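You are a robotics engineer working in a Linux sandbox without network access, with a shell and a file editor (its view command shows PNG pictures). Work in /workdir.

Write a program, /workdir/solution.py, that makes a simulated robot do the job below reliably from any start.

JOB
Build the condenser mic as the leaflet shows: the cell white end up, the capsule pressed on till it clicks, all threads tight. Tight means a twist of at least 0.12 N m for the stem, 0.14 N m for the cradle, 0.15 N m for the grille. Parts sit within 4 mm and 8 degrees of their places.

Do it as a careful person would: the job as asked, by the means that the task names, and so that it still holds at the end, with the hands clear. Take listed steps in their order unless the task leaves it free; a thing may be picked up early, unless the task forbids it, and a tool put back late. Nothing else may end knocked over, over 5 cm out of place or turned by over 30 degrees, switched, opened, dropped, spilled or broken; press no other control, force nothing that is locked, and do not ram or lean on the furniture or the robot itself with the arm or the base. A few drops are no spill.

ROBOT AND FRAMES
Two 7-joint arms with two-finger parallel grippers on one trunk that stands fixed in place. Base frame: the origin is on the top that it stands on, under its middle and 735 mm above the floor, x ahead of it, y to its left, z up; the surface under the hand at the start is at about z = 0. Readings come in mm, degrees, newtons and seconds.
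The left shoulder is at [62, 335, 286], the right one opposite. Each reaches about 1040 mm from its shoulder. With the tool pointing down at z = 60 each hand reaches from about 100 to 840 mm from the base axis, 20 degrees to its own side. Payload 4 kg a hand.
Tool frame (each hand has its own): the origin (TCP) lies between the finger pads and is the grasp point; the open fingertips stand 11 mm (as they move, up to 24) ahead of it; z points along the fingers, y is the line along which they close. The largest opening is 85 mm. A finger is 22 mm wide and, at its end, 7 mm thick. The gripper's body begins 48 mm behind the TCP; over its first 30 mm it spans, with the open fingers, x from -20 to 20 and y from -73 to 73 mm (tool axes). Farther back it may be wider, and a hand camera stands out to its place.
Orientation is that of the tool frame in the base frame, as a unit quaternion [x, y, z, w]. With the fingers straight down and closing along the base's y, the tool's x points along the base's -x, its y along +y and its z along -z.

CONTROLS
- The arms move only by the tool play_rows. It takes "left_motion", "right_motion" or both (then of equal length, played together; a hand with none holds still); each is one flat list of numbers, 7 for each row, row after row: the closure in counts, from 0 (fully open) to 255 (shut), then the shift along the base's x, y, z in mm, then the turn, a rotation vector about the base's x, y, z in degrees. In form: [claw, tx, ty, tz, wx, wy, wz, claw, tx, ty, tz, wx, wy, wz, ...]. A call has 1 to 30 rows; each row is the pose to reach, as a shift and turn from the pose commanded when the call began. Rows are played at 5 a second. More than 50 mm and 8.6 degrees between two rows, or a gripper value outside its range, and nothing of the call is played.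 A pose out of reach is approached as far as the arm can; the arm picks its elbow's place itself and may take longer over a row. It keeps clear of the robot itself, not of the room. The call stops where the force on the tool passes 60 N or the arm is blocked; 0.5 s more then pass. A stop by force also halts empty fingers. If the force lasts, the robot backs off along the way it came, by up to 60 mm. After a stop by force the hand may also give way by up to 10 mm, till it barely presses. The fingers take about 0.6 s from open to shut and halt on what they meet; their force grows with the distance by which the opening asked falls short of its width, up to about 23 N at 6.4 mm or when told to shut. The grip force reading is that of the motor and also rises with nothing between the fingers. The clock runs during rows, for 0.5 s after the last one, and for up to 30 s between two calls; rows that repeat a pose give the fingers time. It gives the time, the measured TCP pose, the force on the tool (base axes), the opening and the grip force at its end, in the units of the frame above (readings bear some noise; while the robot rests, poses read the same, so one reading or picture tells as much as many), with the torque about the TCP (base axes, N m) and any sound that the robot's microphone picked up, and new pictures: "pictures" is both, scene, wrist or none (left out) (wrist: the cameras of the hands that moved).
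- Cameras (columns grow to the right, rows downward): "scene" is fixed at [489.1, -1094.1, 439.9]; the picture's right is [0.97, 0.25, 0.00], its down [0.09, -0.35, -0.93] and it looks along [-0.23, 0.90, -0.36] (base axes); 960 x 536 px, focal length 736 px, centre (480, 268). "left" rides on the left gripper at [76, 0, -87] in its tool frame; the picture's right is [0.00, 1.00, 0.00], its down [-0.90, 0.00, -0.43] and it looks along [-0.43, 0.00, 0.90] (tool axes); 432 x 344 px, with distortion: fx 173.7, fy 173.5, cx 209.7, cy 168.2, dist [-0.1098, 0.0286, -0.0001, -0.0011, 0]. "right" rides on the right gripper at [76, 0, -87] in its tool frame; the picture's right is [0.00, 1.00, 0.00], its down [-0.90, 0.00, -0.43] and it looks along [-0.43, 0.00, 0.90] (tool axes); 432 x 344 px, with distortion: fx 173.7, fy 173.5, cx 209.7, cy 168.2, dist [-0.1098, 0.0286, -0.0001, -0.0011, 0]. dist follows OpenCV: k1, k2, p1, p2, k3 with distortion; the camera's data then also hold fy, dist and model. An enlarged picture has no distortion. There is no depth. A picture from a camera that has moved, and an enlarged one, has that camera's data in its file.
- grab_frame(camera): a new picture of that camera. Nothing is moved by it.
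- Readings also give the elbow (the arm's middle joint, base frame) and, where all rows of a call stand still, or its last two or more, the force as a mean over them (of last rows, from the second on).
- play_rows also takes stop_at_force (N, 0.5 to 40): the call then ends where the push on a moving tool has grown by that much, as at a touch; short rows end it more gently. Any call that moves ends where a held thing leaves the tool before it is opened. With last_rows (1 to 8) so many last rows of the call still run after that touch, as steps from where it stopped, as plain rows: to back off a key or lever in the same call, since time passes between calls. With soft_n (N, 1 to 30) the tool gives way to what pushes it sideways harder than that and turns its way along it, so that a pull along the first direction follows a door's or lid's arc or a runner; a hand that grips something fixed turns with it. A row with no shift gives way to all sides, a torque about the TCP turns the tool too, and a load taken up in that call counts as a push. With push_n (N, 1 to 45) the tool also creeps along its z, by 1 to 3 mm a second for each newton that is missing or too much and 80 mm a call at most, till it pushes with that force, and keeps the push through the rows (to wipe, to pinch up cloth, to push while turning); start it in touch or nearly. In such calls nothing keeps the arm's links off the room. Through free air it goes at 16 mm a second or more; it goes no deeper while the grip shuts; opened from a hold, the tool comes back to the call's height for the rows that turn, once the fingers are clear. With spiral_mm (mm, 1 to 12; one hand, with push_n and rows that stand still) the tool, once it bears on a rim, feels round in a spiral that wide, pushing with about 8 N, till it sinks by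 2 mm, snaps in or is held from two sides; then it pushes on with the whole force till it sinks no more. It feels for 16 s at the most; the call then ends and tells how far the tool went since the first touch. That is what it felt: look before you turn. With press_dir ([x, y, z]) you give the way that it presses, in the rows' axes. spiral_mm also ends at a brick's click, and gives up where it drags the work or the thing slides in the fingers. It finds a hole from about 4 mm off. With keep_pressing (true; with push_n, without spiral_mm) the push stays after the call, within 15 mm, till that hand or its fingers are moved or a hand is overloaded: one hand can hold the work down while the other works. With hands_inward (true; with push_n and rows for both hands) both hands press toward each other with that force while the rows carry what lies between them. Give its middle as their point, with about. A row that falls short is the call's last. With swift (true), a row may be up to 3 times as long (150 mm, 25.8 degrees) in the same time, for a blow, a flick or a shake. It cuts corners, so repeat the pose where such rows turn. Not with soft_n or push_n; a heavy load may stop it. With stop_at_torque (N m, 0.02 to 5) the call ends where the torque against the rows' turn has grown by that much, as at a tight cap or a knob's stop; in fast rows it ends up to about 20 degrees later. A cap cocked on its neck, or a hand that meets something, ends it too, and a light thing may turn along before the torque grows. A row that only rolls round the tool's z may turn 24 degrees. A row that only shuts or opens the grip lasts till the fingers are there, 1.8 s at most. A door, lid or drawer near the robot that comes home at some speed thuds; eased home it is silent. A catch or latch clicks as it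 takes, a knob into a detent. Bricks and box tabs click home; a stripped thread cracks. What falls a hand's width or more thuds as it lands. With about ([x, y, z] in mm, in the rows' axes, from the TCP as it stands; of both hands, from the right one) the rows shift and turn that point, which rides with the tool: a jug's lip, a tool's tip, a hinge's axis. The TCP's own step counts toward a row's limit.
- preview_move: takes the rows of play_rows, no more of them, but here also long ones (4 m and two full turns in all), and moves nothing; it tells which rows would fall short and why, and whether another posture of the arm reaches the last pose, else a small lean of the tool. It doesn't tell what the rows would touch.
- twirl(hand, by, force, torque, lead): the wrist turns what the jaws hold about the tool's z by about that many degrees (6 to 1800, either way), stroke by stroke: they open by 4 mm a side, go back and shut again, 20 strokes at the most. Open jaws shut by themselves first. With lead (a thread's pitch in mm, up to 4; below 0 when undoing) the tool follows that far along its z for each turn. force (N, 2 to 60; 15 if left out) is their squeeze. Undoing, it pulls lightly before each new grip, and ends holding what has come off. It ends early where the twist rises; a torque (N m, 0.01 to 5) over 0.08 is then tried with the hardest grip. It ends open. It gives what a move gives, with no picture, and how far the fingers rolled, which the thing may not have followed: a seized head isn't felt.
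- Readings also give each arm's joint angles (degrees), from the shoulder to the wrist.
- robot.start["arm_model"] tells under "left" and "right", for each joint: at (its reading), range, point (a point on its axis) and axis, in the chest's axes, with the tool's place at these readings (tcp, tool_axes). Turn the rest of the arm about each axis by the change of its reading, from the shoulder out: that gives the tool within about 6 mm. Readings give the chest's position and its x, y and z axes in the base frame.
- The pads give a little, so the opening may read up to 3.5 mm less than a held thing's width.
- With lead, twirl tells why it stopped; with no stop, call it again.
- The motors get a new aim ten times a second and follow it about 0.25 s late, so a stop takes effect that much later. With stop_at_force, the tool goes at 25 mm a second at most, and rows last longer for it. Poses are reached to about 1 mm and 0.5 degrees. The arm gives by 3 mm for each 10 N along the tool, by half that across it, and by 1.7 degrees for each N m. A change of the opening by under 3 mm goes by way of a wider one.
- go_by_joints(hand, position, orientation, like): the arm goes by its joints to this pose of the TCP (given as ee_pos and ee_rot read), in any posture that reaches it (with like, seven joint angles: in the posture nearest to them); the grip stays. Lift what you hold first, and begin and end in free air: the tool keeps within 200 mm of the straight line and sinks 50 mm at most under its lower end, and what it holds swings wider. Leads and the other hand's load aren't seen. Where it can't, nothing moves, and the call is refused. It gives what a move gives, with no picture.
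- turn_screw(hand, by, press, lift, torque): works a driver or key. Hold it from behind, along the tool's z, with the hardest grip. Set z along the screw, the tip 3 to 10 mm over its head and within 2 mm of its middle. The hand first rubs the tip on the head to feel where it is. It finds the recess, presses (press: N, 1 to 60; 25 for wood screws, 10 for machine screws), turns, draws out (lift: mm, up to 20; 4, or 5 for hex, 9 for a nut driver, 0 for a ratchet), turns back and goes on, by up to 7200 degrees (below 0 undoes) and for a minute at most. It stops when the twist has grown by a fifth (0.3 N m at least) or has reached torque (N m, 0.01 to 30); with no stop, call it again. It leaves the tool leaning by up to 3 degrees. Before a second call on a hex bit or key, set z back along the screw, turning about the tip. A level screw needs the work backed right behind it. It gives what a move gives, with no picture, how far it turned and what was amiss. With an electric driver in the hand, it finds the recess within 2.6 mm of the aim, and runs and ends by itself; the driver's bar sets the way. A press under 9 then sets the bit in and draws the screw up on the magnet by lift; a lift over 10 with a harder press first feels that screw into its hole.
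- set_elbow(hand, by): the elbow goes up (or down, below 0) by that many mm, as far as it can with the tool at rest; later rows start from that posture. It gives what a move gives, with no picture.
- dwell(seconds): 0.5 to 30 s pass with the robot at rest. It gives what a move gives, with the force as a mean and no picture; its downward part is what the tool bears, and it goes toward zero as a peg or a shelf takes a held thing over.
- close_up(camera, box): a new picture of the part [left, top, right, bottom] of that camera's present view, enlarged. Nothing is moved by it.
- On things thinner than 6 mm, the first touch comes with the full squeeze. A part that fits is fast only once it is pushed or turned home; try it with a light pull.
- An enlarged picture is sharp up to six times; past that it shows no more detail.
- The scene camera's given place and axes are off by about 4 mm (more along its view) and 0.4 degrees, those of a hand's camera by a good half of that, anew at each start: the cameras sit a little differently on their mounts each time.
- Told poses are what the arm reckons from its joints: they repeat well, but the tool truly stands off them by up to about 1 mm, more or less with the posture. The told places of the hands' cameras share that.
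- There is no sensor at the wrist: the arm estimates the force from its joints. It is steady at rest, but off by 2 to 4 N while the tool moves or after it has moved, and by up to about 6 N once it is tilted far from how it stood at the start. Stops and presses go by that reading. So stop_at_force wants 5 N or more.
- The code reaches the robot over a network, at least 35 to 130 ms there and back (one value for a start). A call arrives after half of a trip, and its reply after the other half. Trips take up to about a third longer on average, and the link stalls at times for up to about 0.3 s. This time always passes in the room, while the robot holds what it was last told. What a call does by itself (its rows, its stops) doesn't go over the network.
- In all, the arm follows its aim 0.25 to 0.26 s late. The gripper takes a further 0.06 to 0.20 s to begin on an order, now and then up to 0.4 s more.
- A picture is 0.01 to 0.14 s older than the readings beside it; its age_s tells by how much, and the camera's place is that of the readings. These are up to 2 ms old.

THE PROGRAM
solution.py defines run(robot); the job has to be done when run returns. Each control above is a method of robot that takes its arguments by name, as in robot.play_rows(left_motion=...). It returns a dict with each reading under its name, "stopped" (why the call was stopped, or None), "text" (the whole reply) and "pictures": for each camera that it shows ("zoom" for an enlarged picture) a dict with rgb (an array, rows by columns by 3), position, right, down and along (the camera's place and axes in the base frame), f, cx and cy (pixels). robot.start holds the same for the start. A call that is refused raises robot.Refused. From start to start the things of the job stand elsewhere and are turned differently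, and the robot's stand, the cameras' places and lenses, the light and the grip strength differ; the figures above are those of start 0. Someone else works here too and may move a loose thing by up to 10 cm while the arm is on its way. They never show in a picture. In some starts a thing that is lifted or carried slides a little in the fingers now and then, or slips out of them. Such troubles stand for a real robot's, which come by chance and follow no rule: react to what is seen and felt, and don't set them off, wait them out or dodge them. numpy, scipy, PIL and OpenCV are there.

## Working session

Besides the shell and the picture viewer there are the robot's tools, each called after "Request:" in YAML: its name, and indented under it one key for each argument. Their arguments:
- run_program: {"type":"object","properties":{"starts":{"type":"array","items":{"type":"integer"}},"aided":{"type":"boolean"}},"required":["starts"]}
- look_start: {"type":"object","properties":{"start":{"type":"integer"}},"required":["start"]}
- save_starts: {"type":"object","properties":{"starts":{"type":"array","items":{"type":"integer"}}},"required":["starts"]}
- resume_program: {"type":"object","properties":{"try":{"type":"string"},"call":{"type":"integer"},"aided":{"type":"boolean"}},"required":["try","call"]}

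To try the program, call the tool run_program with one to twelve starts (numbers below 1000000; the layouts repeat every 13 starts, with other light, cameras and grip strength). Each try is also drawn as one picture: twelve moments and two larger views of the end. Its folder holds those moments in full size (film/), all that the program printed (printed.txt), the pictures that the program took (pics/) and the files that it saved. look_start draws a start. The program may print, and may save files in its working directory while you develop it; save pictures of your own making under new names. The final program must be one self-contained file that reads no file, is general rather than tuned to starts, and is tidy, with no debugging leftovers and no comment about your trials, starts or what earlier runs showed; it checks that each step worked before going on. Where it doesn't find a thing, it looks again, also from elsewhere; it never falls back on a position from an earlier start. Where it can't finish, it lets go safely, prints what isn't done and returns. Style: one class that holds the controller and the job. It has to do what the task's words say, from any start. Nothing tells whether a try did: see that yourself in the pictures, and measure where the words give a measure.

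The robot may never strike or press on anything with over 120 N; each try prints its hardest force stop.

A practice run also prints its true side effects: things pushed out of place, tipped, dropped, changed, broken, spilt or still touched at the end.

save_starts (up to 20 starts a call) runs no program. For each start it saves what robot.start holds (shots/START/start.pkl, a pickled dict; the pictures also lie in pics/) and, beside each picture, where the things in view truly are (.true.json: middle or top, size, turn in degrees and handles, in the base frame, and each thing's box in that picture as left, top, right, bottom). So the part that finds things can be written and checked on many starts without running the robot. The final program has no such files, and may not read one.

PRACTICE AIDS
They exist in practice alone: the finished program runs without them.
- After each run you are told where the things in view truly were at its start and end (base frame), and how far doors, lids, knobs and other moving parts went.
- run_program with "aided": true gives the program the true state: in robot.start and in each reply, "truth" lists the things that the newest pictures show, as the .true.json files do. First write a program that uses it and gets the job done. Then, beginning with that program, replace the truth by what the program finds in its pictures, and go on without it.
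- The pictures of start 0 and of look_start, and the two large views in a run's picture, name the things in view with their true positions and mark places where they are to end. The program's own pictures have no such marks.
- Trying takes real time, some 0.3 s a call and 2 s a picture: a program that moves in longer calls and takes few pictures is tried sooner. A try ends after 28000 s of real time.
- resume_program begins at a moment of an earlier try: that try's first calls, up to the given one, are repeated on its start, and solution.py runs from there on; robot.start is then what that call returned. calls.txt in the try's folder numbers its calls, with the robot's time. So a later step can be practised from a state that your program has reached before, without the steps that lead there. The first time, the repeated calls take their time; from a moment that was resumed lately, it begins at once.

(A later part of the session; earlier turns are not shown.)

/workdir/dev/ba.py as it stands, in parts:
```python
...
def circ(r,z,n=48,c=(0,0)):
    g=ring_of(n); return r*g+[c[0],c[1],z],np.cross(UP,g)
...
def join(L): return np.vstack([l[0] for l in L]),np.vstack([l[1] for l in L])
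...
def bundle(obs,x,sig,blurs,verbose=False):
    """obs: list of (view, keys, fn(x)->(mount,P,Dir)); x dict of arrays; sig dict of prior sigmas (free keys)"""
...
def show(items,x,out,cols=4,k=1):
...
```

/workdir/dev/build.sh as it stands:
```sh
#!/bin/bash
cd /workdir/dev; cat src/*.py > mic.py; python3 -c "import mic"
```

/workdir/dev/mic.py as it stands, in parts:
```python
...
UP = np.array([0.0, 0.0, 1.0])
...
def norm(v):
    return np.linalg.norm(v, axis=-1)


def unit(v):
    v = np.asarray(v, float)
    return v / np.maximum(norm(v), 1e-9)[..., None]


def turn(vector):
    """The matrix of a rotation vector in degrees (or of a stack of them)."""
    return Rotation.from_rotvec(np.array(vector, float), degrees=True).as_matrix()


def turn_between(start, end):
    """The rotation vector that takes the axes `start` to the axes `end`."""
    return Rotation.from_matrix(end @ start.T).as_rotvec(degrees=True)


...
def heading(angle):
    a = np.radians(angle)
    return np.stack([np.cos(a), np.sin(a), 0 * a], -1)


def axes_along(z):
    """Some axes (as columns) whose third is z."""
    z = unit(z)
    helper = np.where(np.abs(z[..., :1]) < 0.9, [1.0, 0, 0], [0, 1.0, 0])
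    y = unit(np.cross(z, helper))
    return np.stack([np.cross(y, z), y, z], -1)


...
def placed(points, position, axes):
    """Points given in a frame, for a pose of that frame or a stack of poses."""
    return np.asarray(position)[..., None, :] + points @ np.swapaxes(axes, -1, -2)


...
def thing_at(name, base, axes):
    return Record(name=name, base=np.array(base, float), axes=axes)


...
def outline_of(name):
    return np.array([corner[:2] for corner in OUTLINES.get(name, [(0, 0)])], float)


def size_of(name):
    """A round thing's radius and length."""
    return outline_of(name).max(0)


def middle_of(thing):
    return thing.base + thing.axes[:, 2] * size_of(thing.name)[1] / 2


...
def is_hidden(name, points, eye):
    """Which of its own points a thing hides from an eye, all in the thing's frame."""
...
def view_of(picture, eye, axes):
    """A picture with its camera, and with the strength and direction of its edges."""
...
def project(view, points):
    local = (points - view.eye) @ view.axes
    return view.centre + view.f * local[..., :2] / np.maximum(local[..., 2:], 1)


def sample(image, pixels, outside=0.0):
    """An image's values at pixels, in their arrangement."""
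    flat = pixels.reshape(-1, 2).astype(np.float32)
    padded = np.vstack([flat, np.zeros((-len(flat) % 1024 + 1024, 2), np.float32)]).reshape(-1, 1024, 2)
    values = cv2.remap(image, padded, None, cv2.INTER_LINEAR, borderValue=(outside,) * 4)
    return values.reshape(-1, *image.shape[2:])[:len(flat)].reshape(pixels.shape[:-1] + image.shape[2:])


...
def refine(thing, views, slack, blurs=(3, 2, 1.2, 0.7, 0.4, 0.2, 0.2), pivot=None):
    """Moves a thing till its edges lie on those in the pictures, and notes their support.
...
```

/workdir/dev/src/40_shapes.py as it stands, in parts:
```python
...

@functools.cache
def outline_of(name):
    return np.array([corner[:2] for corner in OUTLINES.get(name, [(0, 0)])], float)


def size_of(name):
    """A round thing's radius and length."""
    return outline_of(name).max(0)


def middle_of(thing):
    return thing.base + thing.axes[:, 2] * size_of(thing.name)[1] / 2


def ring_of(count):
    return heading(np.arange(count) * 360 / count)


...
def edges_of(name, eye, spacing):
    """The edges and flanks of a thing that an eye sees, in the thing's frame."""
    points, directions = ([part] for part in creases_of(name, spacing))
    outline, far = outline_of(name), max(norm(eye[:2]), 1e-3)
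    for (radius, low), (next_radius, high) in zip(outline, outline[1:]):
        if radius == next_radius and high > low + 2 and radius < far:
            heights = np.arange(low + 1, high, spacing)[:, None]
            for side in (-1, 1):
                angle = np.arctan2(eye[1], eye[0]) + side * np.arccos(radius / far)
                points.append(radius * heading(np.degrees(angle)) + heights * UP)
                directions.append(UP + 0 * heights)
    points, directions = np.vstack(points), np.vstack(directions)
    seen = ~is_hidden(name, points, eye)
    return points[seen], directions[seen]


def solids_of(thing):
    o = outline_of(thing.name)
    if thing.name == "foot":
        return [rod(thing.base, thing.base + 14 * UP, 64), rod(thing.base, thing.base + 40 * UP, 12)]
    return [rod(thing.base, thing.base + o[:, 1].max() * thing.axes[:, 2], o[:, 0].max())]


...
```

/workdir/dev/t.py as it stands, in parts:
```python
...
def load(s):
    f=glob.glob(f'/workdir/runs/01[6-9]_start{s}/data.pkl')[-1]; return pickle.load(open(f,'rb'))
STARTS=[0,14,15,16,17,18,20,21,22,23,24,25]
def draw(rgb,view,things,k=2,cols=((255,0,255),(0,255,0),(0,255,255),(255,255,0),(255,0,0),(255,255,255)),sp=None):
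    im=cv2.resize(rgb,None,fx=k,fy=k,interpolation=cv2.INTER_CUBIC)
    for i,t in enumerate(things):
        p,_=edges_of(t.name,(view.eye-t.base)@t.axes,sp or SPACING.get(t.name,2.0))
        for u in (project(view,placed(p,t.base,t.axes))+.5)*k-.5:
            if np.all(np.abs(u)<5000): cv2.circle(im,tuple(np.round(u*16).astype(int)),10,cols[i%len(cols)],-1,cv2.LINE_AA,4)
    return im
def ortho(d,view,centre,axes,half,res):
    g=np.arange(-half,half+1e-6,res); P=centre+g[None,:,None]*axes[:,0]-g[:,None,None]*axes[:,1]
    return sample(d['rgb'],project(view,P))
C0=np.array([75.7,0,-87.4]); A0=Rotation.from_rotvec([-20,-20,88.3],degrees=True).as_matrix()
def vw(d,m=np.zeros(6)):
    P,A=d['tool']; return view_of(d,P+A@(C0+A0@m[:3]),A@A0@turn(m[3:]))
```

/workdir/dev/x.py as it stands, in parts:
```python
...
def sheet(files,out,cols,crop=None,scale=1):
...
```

```bash
cd /workdir/dev; cat > src/20_kit.py <<'E'
# ---------------------------------------------------------------------------------------------
# The kit. A round thing is an outline of (radius, height, finish up to the next corner), from the
# middle of its underside round to the middle of its top. Blocks are (middle, half sizes).
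# ---------------------------------------------------------------------------------------------
OUTLINES = {
    "stem": [(0, 12, "dark"), (4.8, 12, "dark"), (4.8, 0, "steel"), (10.2, 0, "steel"),
             (10.2, 12, "steel"), (9.4, 12, "steel"), (9.4, 40, "steel"), (3.9, 40, "steel"),
             (3.9, 48.3, "steel"), (3.2, 49, "steel"), (0, 49, None)],
    "cradle": [(4, 11, "dark"), (4, 0, "dark"), (26.6, 0, "dark"), (26.6, 36, "dark"),
               (21.5, 36, "dark"), (21.5, 11, "dark"), (4, 11, None)],
    "body": [(0, 0, "brass"), (21, 0, "brass"), (21, 70, "brass"), (16.5, 70, "gold"),
             (16.5, 81, "gold"), (7.6, 81, "dark"), (7.6, 40, "dark"), (0, 40, None)],
    "cell": [(0, 0, "steel"), (7.1, 0, "green"), (7.1, 37, "white"), (7.1, 49, "white"),
             (2.7, 49, "steel"), (2.7, 50.5, "steel"), (0, 50.5, None)],
    "capsule": [(0, 10, "dark"), (7.5, 10, "dark"), (7.5, 0, "white"), (12.5, 0, "white"),
                (12.5, 9.5, "gold"), (12.9, 9.5, "gold"), (12.9, 17.5, "gold"), (11, 19, "gold"),
                (0, 19, None)],
    "ring": [(17, 0, "red"), (21.4, 0, "red"), (21.4, 4, "red"), (17, 4, "red"), (17, 0, None)],
    "grille": [(0, 40, "dark"), (16.8, 40, "dark"), (16.8, 0, "steel"), (21.3, 0, "steel"),
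               (21.3, 9, "steel"), (20.8, 9, "steel"), (20.8, 45, "steel"), (17.5, 48.5, "steel"),
               (0, 49, None)],
    "foot": [(0, 0, "dark"), (64.3, 0, "dark"), (64.3, 11.2, "dark"), (61, 14, "dark"), (11.3, 14, "dark"),
             (11.3, 18, "dark"), (5, 18, "steel"), (5, 28.5, "steel"), (4.1, 29.4, "steel"), (0, 29.4, None)],
}
BLOCKS = {"foot": [((0, -49.4, 26), (10.6, 8.4, 13.3)), ((0, -49.4, 39.4), (5.15, 3.15, 0.01))],
          "board": [((0, 0, 4.5), (280, 90, 4.5))]}
LINES = {"fingers": [((x0, side * y0, z0), (x1, side * y1, z1)) for side in (-1, 1)
                     for x0, y0, z0, x1, y1, z1 in ((11.5, 44.15, -25, 11.5, 44.15, 5),
                                                    (11.5, 49.25, -25, 11.5, 49.25, 5),
                                                    (-11.1, 43, -14, -11.1, 43, 5),
                                                    (-6, 43, 10.45, 6, 43, 10.45),
                                                    (11.5, 44.7, -27.8, 11.5, 48.7, -27.8))]}
SPACING = {"fingers": 1.0, "board": 8.0}
BOARD_HALF = np.array([280.0, 90.0])
BOARD_TOP = 9.0
WALL = 430.0  # nothing reaches farther behind the board's middle line than this

E
./build.sh
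cat >> t.py <<'E'
_M={}
def mount(s):
    if s not in _M:
        F=[d for d in load(s)['data'] if d['tag']=='finger' and d['hand']=='right']; V=[vw(d) for d in F]
        g=refine(thing_at('fingers',*F[0]['tool']),V,[3,3,3,.25,.25,.25],blurs=(4,3,2,1.2,.7,.4,.2,.1,.1),pivot=V[0].eye)
        _M[s]=((V[0].eye-g.base)@g.axes,g.axes.T@V[0].axes,g.support)
    return _M[s]
def cv(d,s):
    c,a,_=mount(s); P,A=d['tool']; v=view_of(d,P+A@c,A@a); v.rgb=d['rgb']; v.tool=d['tool']; return v
def true_thing(T,n,axis=None):
    t=T[n]; L=size_of(n)[1]
    if axis is None and t['tilt']<5: return thing_at(n,[*t['centre'][:2],t['foot_top_z'][0]],np.eye(3))
    if axis is not None: return thing_at(n,np.array(t['centre'])-unit(axis)*L/2,axes_along(axis))
E
python3 - <<'E'
from t import *
z=pickle.load(open('cal2.pkl','rb'))
for s in STARTS:
    c,a,sup=mount(s); print(s,(c-C0)@A0,turn_between(A0,a)@A0,round(sup,2),z[f'm{s}'][:3])
ims=[]
for n,ss in (('stem',(17,15)),('cradle',(18,17)),('body',(25,15)),('cell',(15,17)),('capsule',(18,20)),('grille',(17,23))):
  for s in ss:
    d=[d for d in load(s)['data'] if d['tag']=='near_'+n][0]; v=cv(d,s); t=true_thing(d['truth'],n) or true_thing(d['truth'],n,UP)
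    g=refine(t,[v],[2,2,0,0,0,0] if d['truth'][n]['tilt']<5 else [2,2,2,15,15,0]); print(n,s,g.base-t.base,g.support)
    k=2.2 if n in('stem','cell','capsule') else 1.4; im=draw(d['rgb'],v,[g],k=k); u=(project(v,middle_of(g))*k).astype(int); u=np.clip(u,230,np.array(im.shape[1::-1])-230)
    ims.append(im[u[1]-230:u[1]+230,u[0]-230:u[0]+230])
sheet(ims,'/workdir/pics/a.png',4)
E
```

```text
0 [ 0.48  2.56 -0.08] [0.19 0.04 0.14] 0.87 [ 0.47  2.51 -0.1 ]
14 [ 0.77  0.76 -4.01] [-0.17  0.24  0.33] 0.88 [ 0.75  0.77 -4.05]
15 [ 1.49 -1.26 -0.81] [-0.1   0.11  0.07] 0.86 [ 1.41 -1.25 -0.84]
16 [ 0.54 -1.06 -0.16] [0.24 0.16 0.28] 0.88 [ 0.52 -1.06 -0.19]
17 [-1.96 -0.93 -1.86] [ 0.01 -0.11  0.04] 0.86 [-1.94 -0.88 -1.9 ]
18 [ 0.27 -0.59  5.43] [-0.07 -0.05 -0.02] 0.89 [ 0.31 -0.6   5.39]
20 [-0.12  1.34 -2.16] [0.17 0.05 0.37] 0.88 [-0.09  1.27 -2.16]
21 [-1.03  0.4  -3.  ] [0.05 0.03 0.02] 0.87 [-1.07  0.38 -3.03]
22 [ 0.57  2.31 -3.7 ] [-0.02 -0.19 -0.11] 0.89 [ 0.59  2.25 -3.72]
23 [-0.59 -0.9   0.1 ] [ 0.23 -0.01 -0.19] 0.87 [-0.59 -0.93  0.08]
24 [-0.21 -0.75 -1.26] [ 0.01 -0.05  0.32] 0.87 [-0.17 -0.78 -1.29]
25 [-0.38 -0.45  1.69] [0.09 0.06 0.12] 0.82 [-0.4  -0.46  1.65]
stem 17 [0.28 0.32 0.  ] 0.4877801108446765
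stem 15 [0.41 0.31 0.  ] 0.520166112264686
cradle 18 [3.23 3.23 1.92] 0.38374484152796245
cradle 17 [-0.76 -0.03  0.  ] 0.5431405854606582
body 25 [0.12 1.18 0.  ] 0.5798617348224073
body 15 [0.11 1.23 0.  ] 0.5736179625398916
cell 15 [0.41 0.56 0.  ] 0.6307309866132275
cell 17 [ 0.02 -0.08  0.  ] 0.5501738911188016
capsule 18 [-0.36 -0.12  0.  ] 0.5471289928072486
capsule 20 [0.39 0.65 0.  ] 0.5822567439324897
grille 17 [0.34 0.81 0.  ] 0.3324033524651209
grille 23 [-0.54  1.31  0.  ] 0.40169763090343885
```

View /workdir/pics/a.png

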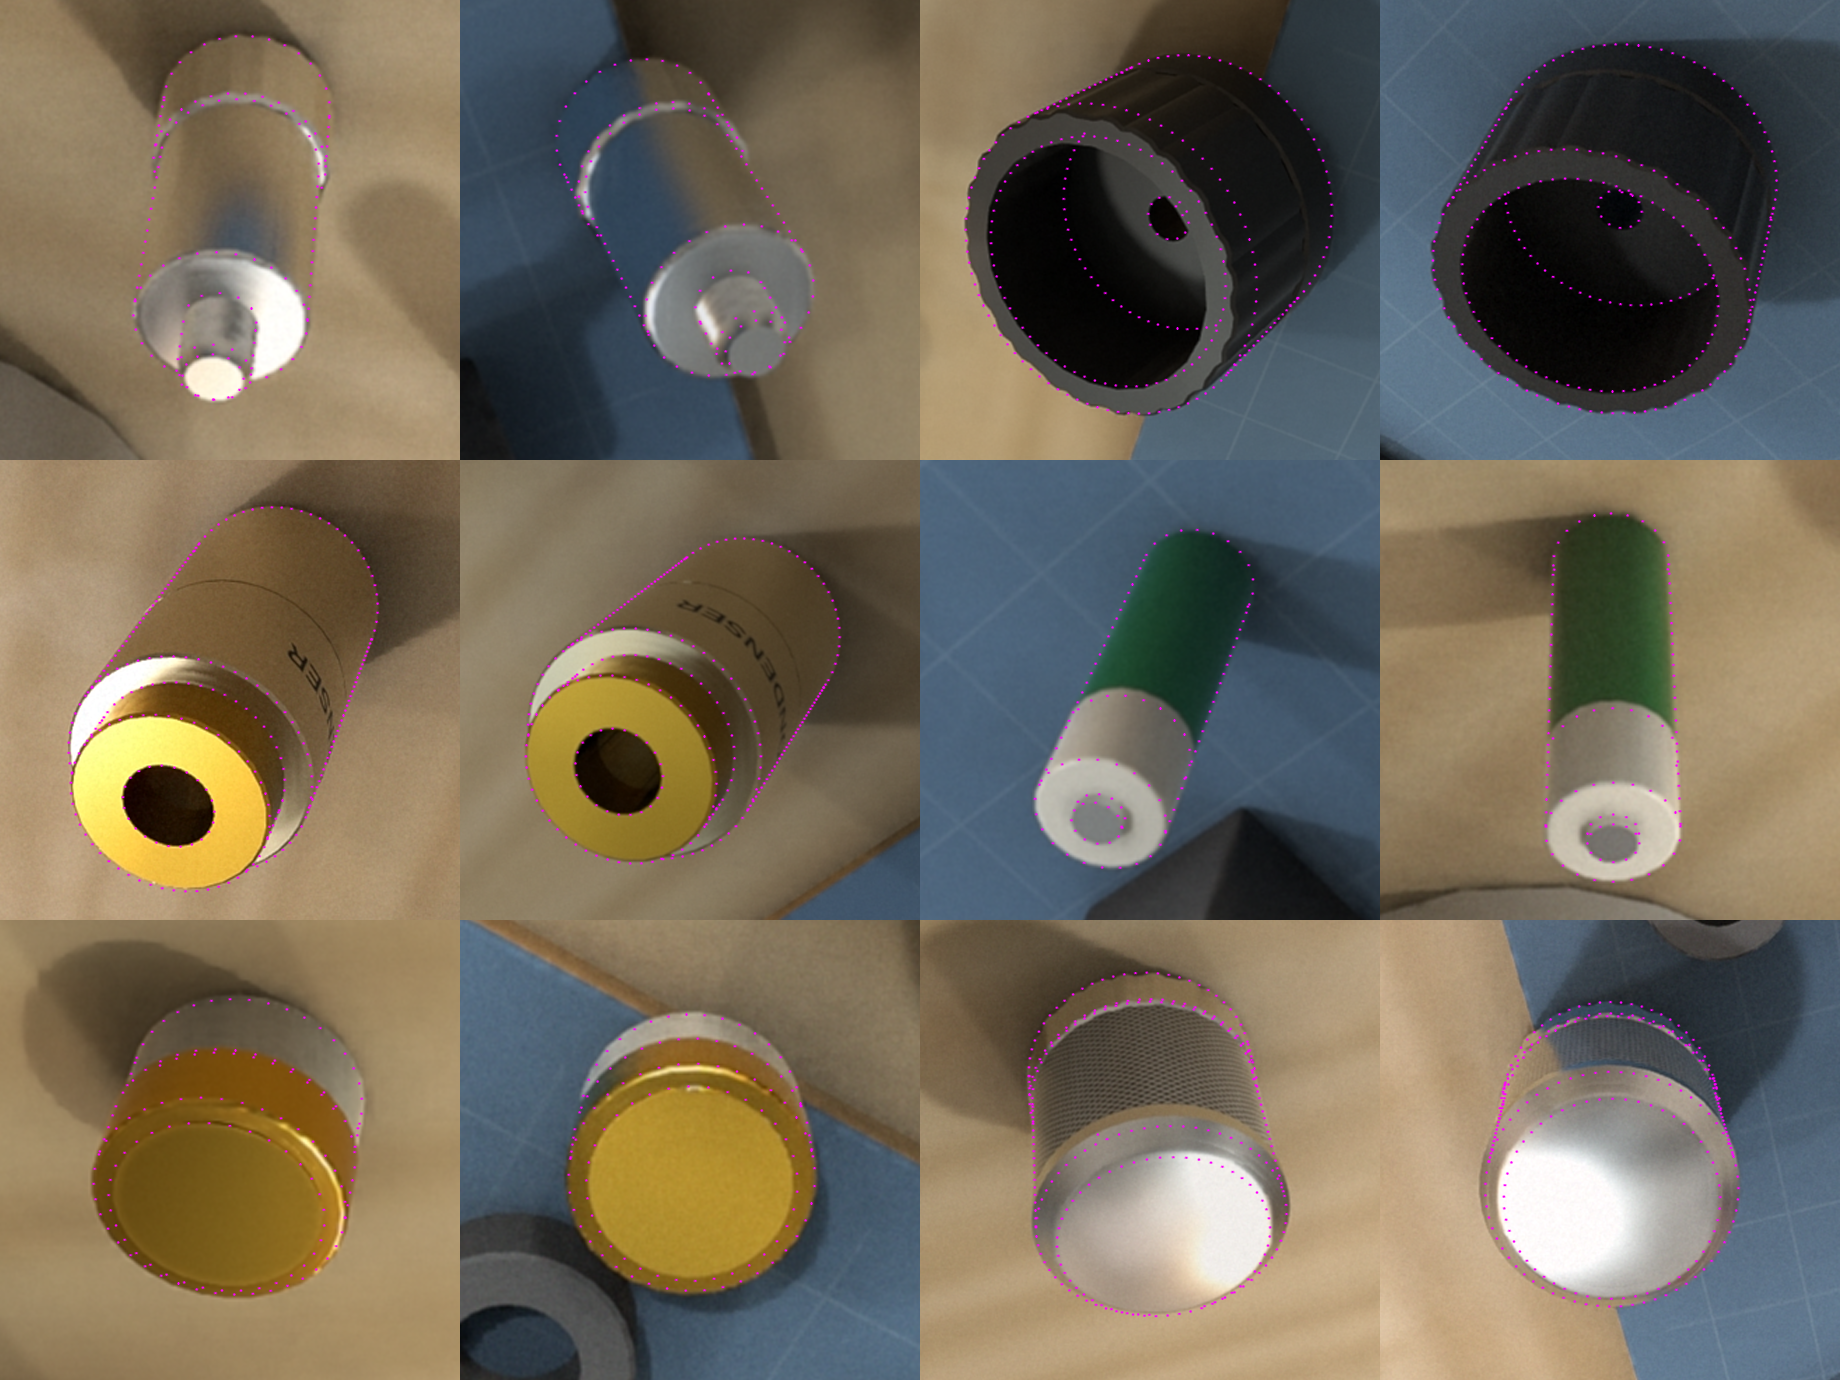

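```bash
cd /workdir/dev; cat > cal3.py <<'E'
from ba import *
LY={('grille',0):heading(40.),('stem',16):heading(43.)+[0,0,.34],('stem',25):heading(45.),('cell',21):heading(225.),('cell',24):heading(45.)}
EXTRA={'grille':[(20.8,41.5)],'cradle':[(26,10)]}
for n in sys.argv[1:]:
    C=[c for c in np.unique(outline_of(n),axis=0) if c[0]>0]+EXTRA.get(n,[]); C=np.array(C,float)
    x={'c':C.ravel()}; sig={'c':.7}; obs=[];items=[]
    for s in STARTS:
        D=[d for d in load(s)['data'] if d['tag']=='near_'+n]
        if not D: continue
        d=D[0]; v=cv(d,s); t=true_thing(d['truth'],n,LY.get((n,s)))
        if t is None: continue
        ly=(n,s) in LY
        g=refine(t,[v],[2,2,1,8,8,8] if ly else [1,1,.3,0,0,0])
        if ly: print(n,s,g.base,g.axes[:,2],g.support)
        x[f'p{s}']=np.r_[(g.base if ly else t.base),0,0,0]; sig[f'p{s}']=[1,1,.5,2,2,2] if ly else [.7,.7,.35,0,0,0]
        eye=(v.eye-g.base)@g.axes; P,_=join([circ(r,z,60) for r,z in C]); vis=~is_hidden(n,P,eye)
        def fn(x,s=s,vis=vis,ax=g.axes):
            P,Dd=join([circ(r,z,60) for r,z in x['c'].reshape(-1,2)]); R=turn(x[f'p{s}'][3:])@ax
            return np.zeros(6),P[vis]@R.T+x[f'p{s}'][:3],Dd[vis]@R.T
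        obs.append((v,['c',f'p{s}'],fn)); items.append((d['rgb'],obs[-1],vis))
    y,sup=bundle(obs,x,sig,[1,.7,.7,.5,.5,.3,.3,.3,.2,.2,.2,.15,.15,.15])
    S=np.zeros((len(C),2))
    for (a,b,vis),u in zip(items,sup):
        i=np.repeat(np.arange(len(C)),60)[vis]; np.add.at(S[:,0],i,u); np.add.at(S[:,1],i,1)
    print(n); print(np.c_[C,y['c'].reshape(-1,2),S[:,0]/(S[:,1]+1e-6),S[:,1]])
    show([i[:2] for i in items],y,f'/workdir/pics/c_{n}.png')
E
python3 cal3.py stem cradle body > o1.txt & python3 cal3.py cell capsule grille ring > o2.txt; wait; cat o1.txt o2.txt
```

```text
stem 16 [ 439.77 -192.56   10.42] [0.68 0.66 0.31] 0.48889097376470314
stem 25 [ 539.23 -298.86   10.24] [ 0.7   0.72 -0.02] 0.4391481866745459
stem
[[  3.2   49.     3.05  49.05   0.67 660.  ]
 [  3.9   40.     3.98  40.51   0.71 347.  ]
 [  3.9   48.3    3.05  49.07   0.68 621.  ]
 [  4.8    0.     4.8    0.     0.     0.  ]
 [  4.8   12.     4.8   12.     0.     0.  ]
 [  9.4   12.     9.48  12.55   0.75 326.  ]
 [  9.4   40.     9.39  39.31   0.74 631.  ]
 [ 10.2    0.    10.43  -0.23   0.71 330.  ]
 [ 10.2   12.     9.54  12.63   0.7  394.  ]]
cradle
[[  4.     0.     4.36  -0.21   0.76 229.  ]
 [  4.    11.     4.24  11.15   0.86 660.  ]
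 [ 21.5   11.    21.89  10.92   0.52 341.  ]
 [ 21.5   36.    21.69  36.26   0.84 660.  ]
 [ 26.6    0.    27.06   0.38   0.7  284.  ]
 [ 26.6   36.    26.6   36.07   0.57 660.  ]
 [ 26.    10.    26.06  10.05   0.65  24.  ]]
body
[[  7.6   40.     8.51  40.36   0.48  72.  ]
 [  7.6   81.     7.48  81.     0.94 660.  ]
 [ 16.5   70.    16.45  70.35   0.77 318.  ]
 [ 16.5   81.    16.49  80.23   0.87 660.  ]
 [ 21.     0.    21.11   0.22   0.61 300.  ]
 [ 21.    70.    21.1   68.91   0.67 550.  ]]
cell 21 [ 220.47 -248.26    7.62] [-0.7  -0.71 -0.02] 0.60118421786521
cell 24 [ 340.47 -171.53    6.77] [0.7  0.71 0.01] 0.6130555925287343
cell
[[  2.7   49.     2.37  49.27   0.56 410.  ]
 [  2.7   50.5    2.72  50.73   0.7  720.  ]
 [  7.1    0.     6.93   0.06   0.77 401.  ]
 [  7.1   37.     7.25  36.     0.84 401.  ]
 [  7.1   49.     7.05  49.07   0.81 705.  ]]
capsule
[[  7.5    0.     7.5    0.     0.     0.  ]
 [  7.5   10.     7.5   10.     0.     0.  ]
 [ 11.    19.    10.64  18.85   0.77 480.  ]
 [ 12.5    0.    12.66  -0.15   0.78 197.  ]
 [ 12.5    9.5   12.76   9.56   0.97  17.  ]
 [ 12.9    9.5   12.91   9.68   0.83 196.  ]
 [ 12.9   17.5   13.02  17.77   0.86 480.  ]]
grille 0 [ 592.67 -338.75   24.62] [ 0.74  0.67 -0.1 ] 0.3684537689624551
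grille
[[ 16.8    0.    16.79  -0.01   0.32   7.  ]
 [ 16.8   40.    16.8   40.     0.     0.  ]
 [ 17.5   48.5   18.17  47.16   0.61 660.  ]
 [ 20.8    9.    21.56   9.57   0.57 302.  ]
 [ 20.8   45.    21.62  43.38   0.78 630.  ]
 [ 21.3    0.    21.34  -0.29   0.58 301.  ]
 [ 21.3    9.    21.58   9.59   0.58 326.  ]
 [ 20.8   41.5   21.59  43.22   0.78 313.  ]]
ring
[[ 17.     0.    17.51  -0.37   0.78 517.  ]
 [ 17.     4.    17.23   3.72   0.84 720.  ]
 [ 21.4    0.    21.51   1.83   0.81 220.  ]
 [ 21.4    4.    21.63   2.91   0.93 720.  ]]
```

```bash
cd /workdir/dev; python3 - <<'E'
from t import *
import pickle
ims=[]
for s in (0,21,18,23):
    d=[d for d in load(s)['data'] if d['tag']=='near_filter'][0]; ims.append(d['rgb'])
z=pickle.load(open('/workdir/runs/005_start9/s_pop.pkl','rb')); im=z['rgb']; print(im.shape,z['f'],z['cx'],z['cy'])
v=view_of(z,z['position'],np.array([z['right'],z['down'],z['along']]).T)
o=ortho(z,v,np.array([523.2,-353.7,104]),turn([0,0,-45])@turn([90,0,0]),110,.32)
for k in range(-100,101,10):
    u=int((k+110)/.32); o[u,:12 if k%50 else 30]=(255,0,255); o[:12 if k%50 else 30,u]=(255,0,255)
sheet(ims,'/workdir/pics/a.png',2); a=np.array(Image.open('/workdir/pics/a.png')); sheet([a,o],'/workdir/pics/a.png',2)
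E
```

```text
(536, 960, 3) 1906.5 26.5 217.1
```

View /workdir/pics/a.png

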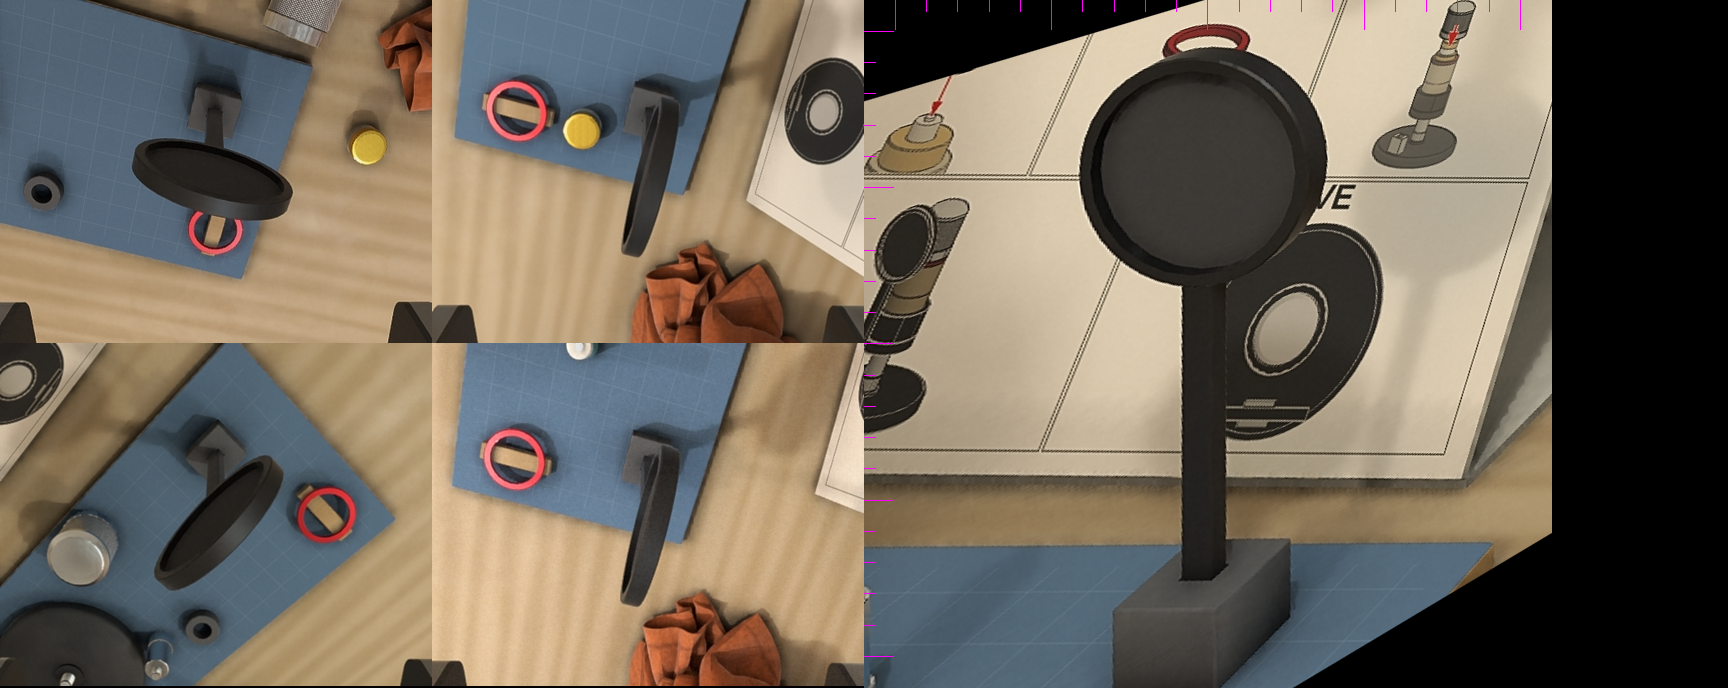

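```bash
cd /workdir/dev; python3 - <<'E'
s=open('src/20_kit.py').read()
a=s.index('OUTLINES = {'); b=s.index('LINES = {"fingers"')
s=s[:a]+'''OUTLINES = {
    "stem": [(0, 12, "bore"), (4.8, 12, "bore"), (4.8, 0, "steel"), (10.3, 0, "steel"),
             (10.3, 12, "steel"), (9.45, 12.4, "steel"), (9.45, 39.5, "steel"), (4, 40.3, "steel"),
             (4, 48.2, "steel"), (3.05, 49, "steel"), (0, 49, None)],
    "cradle": [(4.3, 11, "dark"), (4.3, 0, "dark"), (26.8, 0, "dark"), (26.8, 36, "dark"),
               (21.7, 36, "dark"), (21.7, 11, "dark"), (4.3, 11, None)],
    "body": [(0, 0, "brass"), (21.05, 0, "brass"), (21.05, 69.1, "brass"), (16.5, 70.3, "gold"),
             (16.5, 80.3, "gold"), (7.5, 81, "bore"), (7.5, 40, "bore"), (0, 40, None)],
    "cell": [(0, 0, "steel"), (7.05, 0, "green"), (7.05, 36, "white"), (7.05, 49, "white"),
             (2.7, 49.2, "steel"), (2.7, 50.7, "steel"), (0, 50.7, None)],
    "capsule": [(0, 10, "bore"), (7.5, 10, "bore"), (7.5, 0, "white"), (12.8, 0, "white"),
                (12.8, 9.6, "gold"), (12.95, 17.8, "gold"), (10.65, 19, "gold"), (0, 19, None)],
    "ring": [(17.3, 0, "red"), (21.55, 0, "red"), (21.55, 3.2, "red"), (17.3, 3.9, "red"),
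             (17.3, 0, None)],
    "grille": [(0, 40, "bore"), (16.8, 40, "bore"), (16.8, 0, "steel"), (21.45, 0, "steel"),
               (21.45, 9.5, "steel"), (21.45, 43.3, "steel"), (18.2, 47.2, "steel"), (0, 49, None)],
    "filter": [(0, 3, "dark"), (32, 3, "dark"), (32, 0, "dark"), (36, 0, "dark"), (36, 8, "dark"),
               (32, 8, "dark"), (32, 5, "dark"), (0, 5, None)],
    "foot": [(0, 0, "dark"), (64.3, 0, "dark"), (64.3, 11.2, "dark"), (61, 14, "dark"),
             (11.3, 14, "dark"), (11.3, 18, "dark"), (5, 18, "steel"), (5, 28.5, "steel"),
             (4.1, 29.4, "steel"), (0, 29.4, None)],
}
BLOCKS = {
    "foot": [((0, -49.4, 26), (10.6, 8.4, 13.3)), ((0, -49.4, 39.4), (5.15, 3.15, 0.01))],
    "filter": [((0, -95, 4), (4.6, 59, 2.6))],
    "board": [((0, 0, 4.5), (280, 90, 4.5)), ((220, 45, 22), (15, 13, 13)),
              ((245, -45, 13), (7, 26, 4)), ((110, -55, 16), (11, 11, 7))],
    "leaflet": [((0, 2, 148.5), (210, 2, 148.5))],
}
'''+s[b:]
s=s.replace('"board": 8.0}','"board": 8.0, "leaflet": 8.0}')
open('src/20_kit.py','w').write(s)
s=open('src/40_shapes.py').read()
s=s.replace('if radius == next_radius and high','if abs(radius - next_radius) < 0.2 and high')
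s=s.replace('def solids_of','''@functools.cache
def skin_of(name):
    """Patches of a round thing's surface: middles, normals, areas and finishes."""
    patches = []
    for (*start, finish), (*end, _) in zip(OUTLINES[name], OUTLINES[name][1:]):
        side = np.subtract(end, start)
        spacing = 2.5 + size_of(name)[0] / 7
        count = int(norm(side) / spacing) + 1
        for radius, height in start + (np.arange(count)[:, None] + 0.5) / count * side:
            ring = ring_of(max(5, int(2 * np.pi * radius / spacing)))
            area = 2 * np.pi * radius * norm(side) / count / len(ring)
            patches += [(radius * out + height * UP, unit(side[1] * out - side[0] * UP), area, finish)
                        for out in ring]
    return tuple(np.array(column) for column in zip(*patches))


def solids_of''')
open('src/40_shapes.py','w').write(s)
E
./build.sh
cat > stat.py <<'E'
from t import *
LY={('grille',0):heading(40.),('stem',16):heading(43.)+[0,0,.34],('stem',25):heading(45.),('cell',21):heading(225.),('cell',24):heading(45.),('capsule',17):-UP}
S={}
for s in STARTS:
    D=load(s); T=D['truth']; B=thing_at('board',np.array(T['board']['centre'])*[1,1,0],turn([0,0,T['board']['yaw']]))
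    V=[cv(d,s) for d in D['data'] if d['tag']=='survey' or d['tag'][:4] in('near','wide')]
    g=np.mgrid[-300:300:7,-150:110:7].reshape(2,-1).T; g=np.c_[g,0*g[:,0]]
    wood=placed(g[(np.abs(g[:,1])>98)],B.base,B.axes); blue=placed(g[(np.abs(g[:,1])<80)&(np.abs(g[:,0])<270)&(norm(g)>80)]+[0,0,9],B.base,B.axes)
    def get(v,P):
        px=project(v,P); ok=np.all((px>2)&(px<(429,340)),1); return sample(v.tones,px[ok]),ok
    W=np.vstack([get(v,wood)[0] for v in V[:18]]); ref=np.median(W,0)
    print(s,ref,np.median(np.vstack([get(v,blue)[0] for v in V[:18]]),0)-ref)
    for v in V:
        S.setdefault('wood',[]).append(get(v,wood[::3])[0]-ref); S.setdefault('blue',[]).append(get(v,blue[::3])[0]-ref)
    L=T['leaflet']; A=turn([0,0,L['yaw']]); lf=np.array(L['centre'])*[1,1,0]+A@[0,-96,0]; g=np.mgrid[-190:190:9,10:80:9].reshape(2,-1).T
    for v in V[:18]: S.setdefault('paper',[]).append(get(v,placed(np.c_[g[:,0],0*g[:,0],g[:,1]],lf,A@turn([-27,0,0])))[0]-ref)
    for n in('stem','cradle','body','cell','capsule','grille','ring'):
        t=true_thing(T,n,LY.get((n,s)))
        if t is None: continue
        p,nr,ar,fi=skin_of(n)
        for v in V:
            if np.abs(project(v,middle_of(t))-(216,171)).max()>150: continue
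            eye=(v.eye-t.base)@t.axes; to=unit(eye-p); c=np.sum(to*nr,1); vis=(c>.3)&~is_hidden(n,p,eye)
            refl=((2*c[:,None]*nr-to)@t.axes.T)[:,2]
            x,ok=get(v,placed(p[vis],t.base,t.axes))
            for f in set(fi):
                for tag,m in(('up',refl>.3),('dn',refl<.3)):
                    S.setdefault(f+'_'+tag,[]).append(x[(fi[vis][ok]==f)&m[vis][ok]]-ref)
S={k:np.vstack(v) for k,v in S.items()}; pickle.dump(S,open('stat.pkl','wb'))
ims=[]
for k in sorted(S):
    x=S[k]
    if len(x)<20: continue
    print(k,len(x),*[np.percentile(x[:,i],[5,25,50,75,95]) for i in range(3)])
    a=np.histogram2d(-x[:,2],x[:,1],bins=120,range=[[-1.2,1.8],[-1.5,1.5]])[0]; b=np.histogram2d(-x[:,0],x[:,2]-x[:,1],bins=120,range=[[-1.2,2.4],[-2,1.6]])[0]
    im=np.hstack([a,b]); im=cv2.applyColorMap((255*np.log1p(im*2e4/len(x))/7).clip(0,255).astype(np.uint8),cv2.COLORMAP_INFERNO)[...,::-1].copy()
    im=cv2.resize(im,None,fx=2,fy=2,interpolation=0); im[96,:240]=im[:,120]=im[80,240:]=im[:,240+133]=(70,70,70); im[:,0]=255; cv2.putText(im,k,(4,14),0,.5,(255,255,255)); ims.append(im)
sheet(ims,'/workdir/pics/a.png',4)
E
mv stat.py cstat.py; python3 cstat.py
```

```text
0 [ 4.91  0.17 -0.27] [-0.24 -0.33  0.4 ]
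14 [ 4.96  0.12 -0.25] [-0.25 -0.34  0.41]
15 [ 4.8   0.11 -0.22] [-0.24 -0.34  0.4 ]
16 [ 5.05  0.19 -0.26] [-0.35 -0.33  0.4 ]
17 [ 4.95  0.14 -0.25] [-0.26 -0.33  0.4 ]
18 [ 4.9   0.14 -0.29] [-0.27 -0.33  0.4 ]
20 [ 4.93  0.12 -0.24] [-0.17 -0.33  0.4 ]
21 [ 4.99  0.14 -0.24] [-0.23 -0.34  0.39]
22 [ 4.92  0.13 -0.28] [-0.28 -0.33  0.4 ]
23 [ 5.01  0.15 -0.25] [-0.28 -0.33  0.4 ]
24 [ 5.02  0.12 -0.29] [-0.24 -0.33  0.4 ]
25 [ 4.89  0.16 -0.26] [-0.27 -0.33  0.4 ]
blue 37446 [-1.11 -0.43 -0.27 -0.19 -0.09] [-0.35 -0.34 -0.33 -0.31 -0.05] [0.17 0.38 0.4  0.41 0.41]
bore_dn 570 [-2.04 -1.69 -1.4  -1.04 -0.33] [-0.06  0.11  0.15  0.21  0.32] [-0.75 -0.56 -0.42 -0.28  0.11]
bore_up 131 [-1.37 -0.99 -0.8  -0.13  0.2 ] [-0.12 -0.08  0.06  0.1   0.13] [-0.72 -0.53 -0.19  0.16  0.21]
brass_dn 2294 [-0.8  -0.68 -0.53 -0.41 -0.28] [-0.3  -0.25  0.05  0.07  0.08] [-0.19 -0.17 -0.12  0.23  0.27]
brass_up 774 [-0.81 -0.62 -0.44 -0.15  0.43] [-0.1  -0.03  0.01  0.04  0.1 ] [-0.34 -0.13 -0.05  0.    0.11]
dark_dn 2602 [-2.22 -1.96 -1.58 -1.31 -0.99] [-0.23 -0.17 -0.11 -0.07 -0.01] [0.04 0.17 0.22 0.29 0.34]
dark_up 2714 [-1.99 -1.58 -1.08 -0.87 -0.49] [-0.17 -0.14 -0.12 -0.1  -0.07] [0.16 0.2  0.22 0.23 0.26]
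gold_dn 1014 [-1.08 -0.86 -0.64 -0.34  0.15] [-0.12  0.04  0.11  0.17  0.23] [-0.91 -0.71 -0.54 -0.27  0.13]
gold_up 3808 [-0.77 -0.55 -0.31 -0.06  0.41] [-0.12  0.04  0.08  0.12  0.16] [-0.78 -0.74 -0.7  -0.59  0.02]
green_dn 1884 [-1.31 -1.09 -0.94 -0.69 -0.35] [-0.79 -0.65 -0.41 -0.26 -0.07] [-0.24 -0.19 -0.08  0.06  0.22]
green_up 297 [-0.91 -0.64 -0.55 -0.44  0.01] [-0.77 -0.74 -0.71 -0.6  -0.42] [-0.24 -0.23 -0.21 -0.15  0.04]
paper 12748 [-0.95  0.07  0.29  0.38  0.46] [-0.09 -0.08 -0.07 -0.06 -0.05] [0.12 0.14 0.14 0.15 0.18]
red_dn 754 [-1.37 -0.99 -0.75 -0.54 -0.16] [-0.26 -0.01  0.47  0.81  1.08] [0.06 0.31 0.39 0.41 0.45]
red_up 1922 [-1.1  -0.82 -0.46 -0.11  0.16] [0.28 0.69 0.96 1.15 1.27] [0.18 0.3  0.33 0.36 0.39]
steel_dn 5654 [-0.8  -0.52 -0.32 -0.11  0.16] [-0.37 -0.12 -0.05 -0.02  0.01] [-0.03  0.04  0.12  0.21  0.42]
steel_up 5234 [-0.4  -0.05  0.13  0.45  0.64] [-0.18 -0.14 -0.12 -0.09 -0.05] [0.12 0.18 0.21 0.24 0.29]
white_dn 1347 [-1.08 -0.62 -0.3  -0.1   0.23] [-0.2  -0.1  -0.06 -0.02  0.03] [-0.02  0.05  0.11  0.16  0.26]
white_up 1233 [-0.98  0.17  0.3   0.39  0.49] [-0.15 -0.11 -0.1  -0.09 -0.06] [0.11 0.16 0.17 0.18 0.23]
wood 21745 [-0.76 -0.15  0.02  0.14  0.25] [-0.08 -0.01 -0.    0.01  0.04] [-0.05 -0.02  0.    0.03  0.16]
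```

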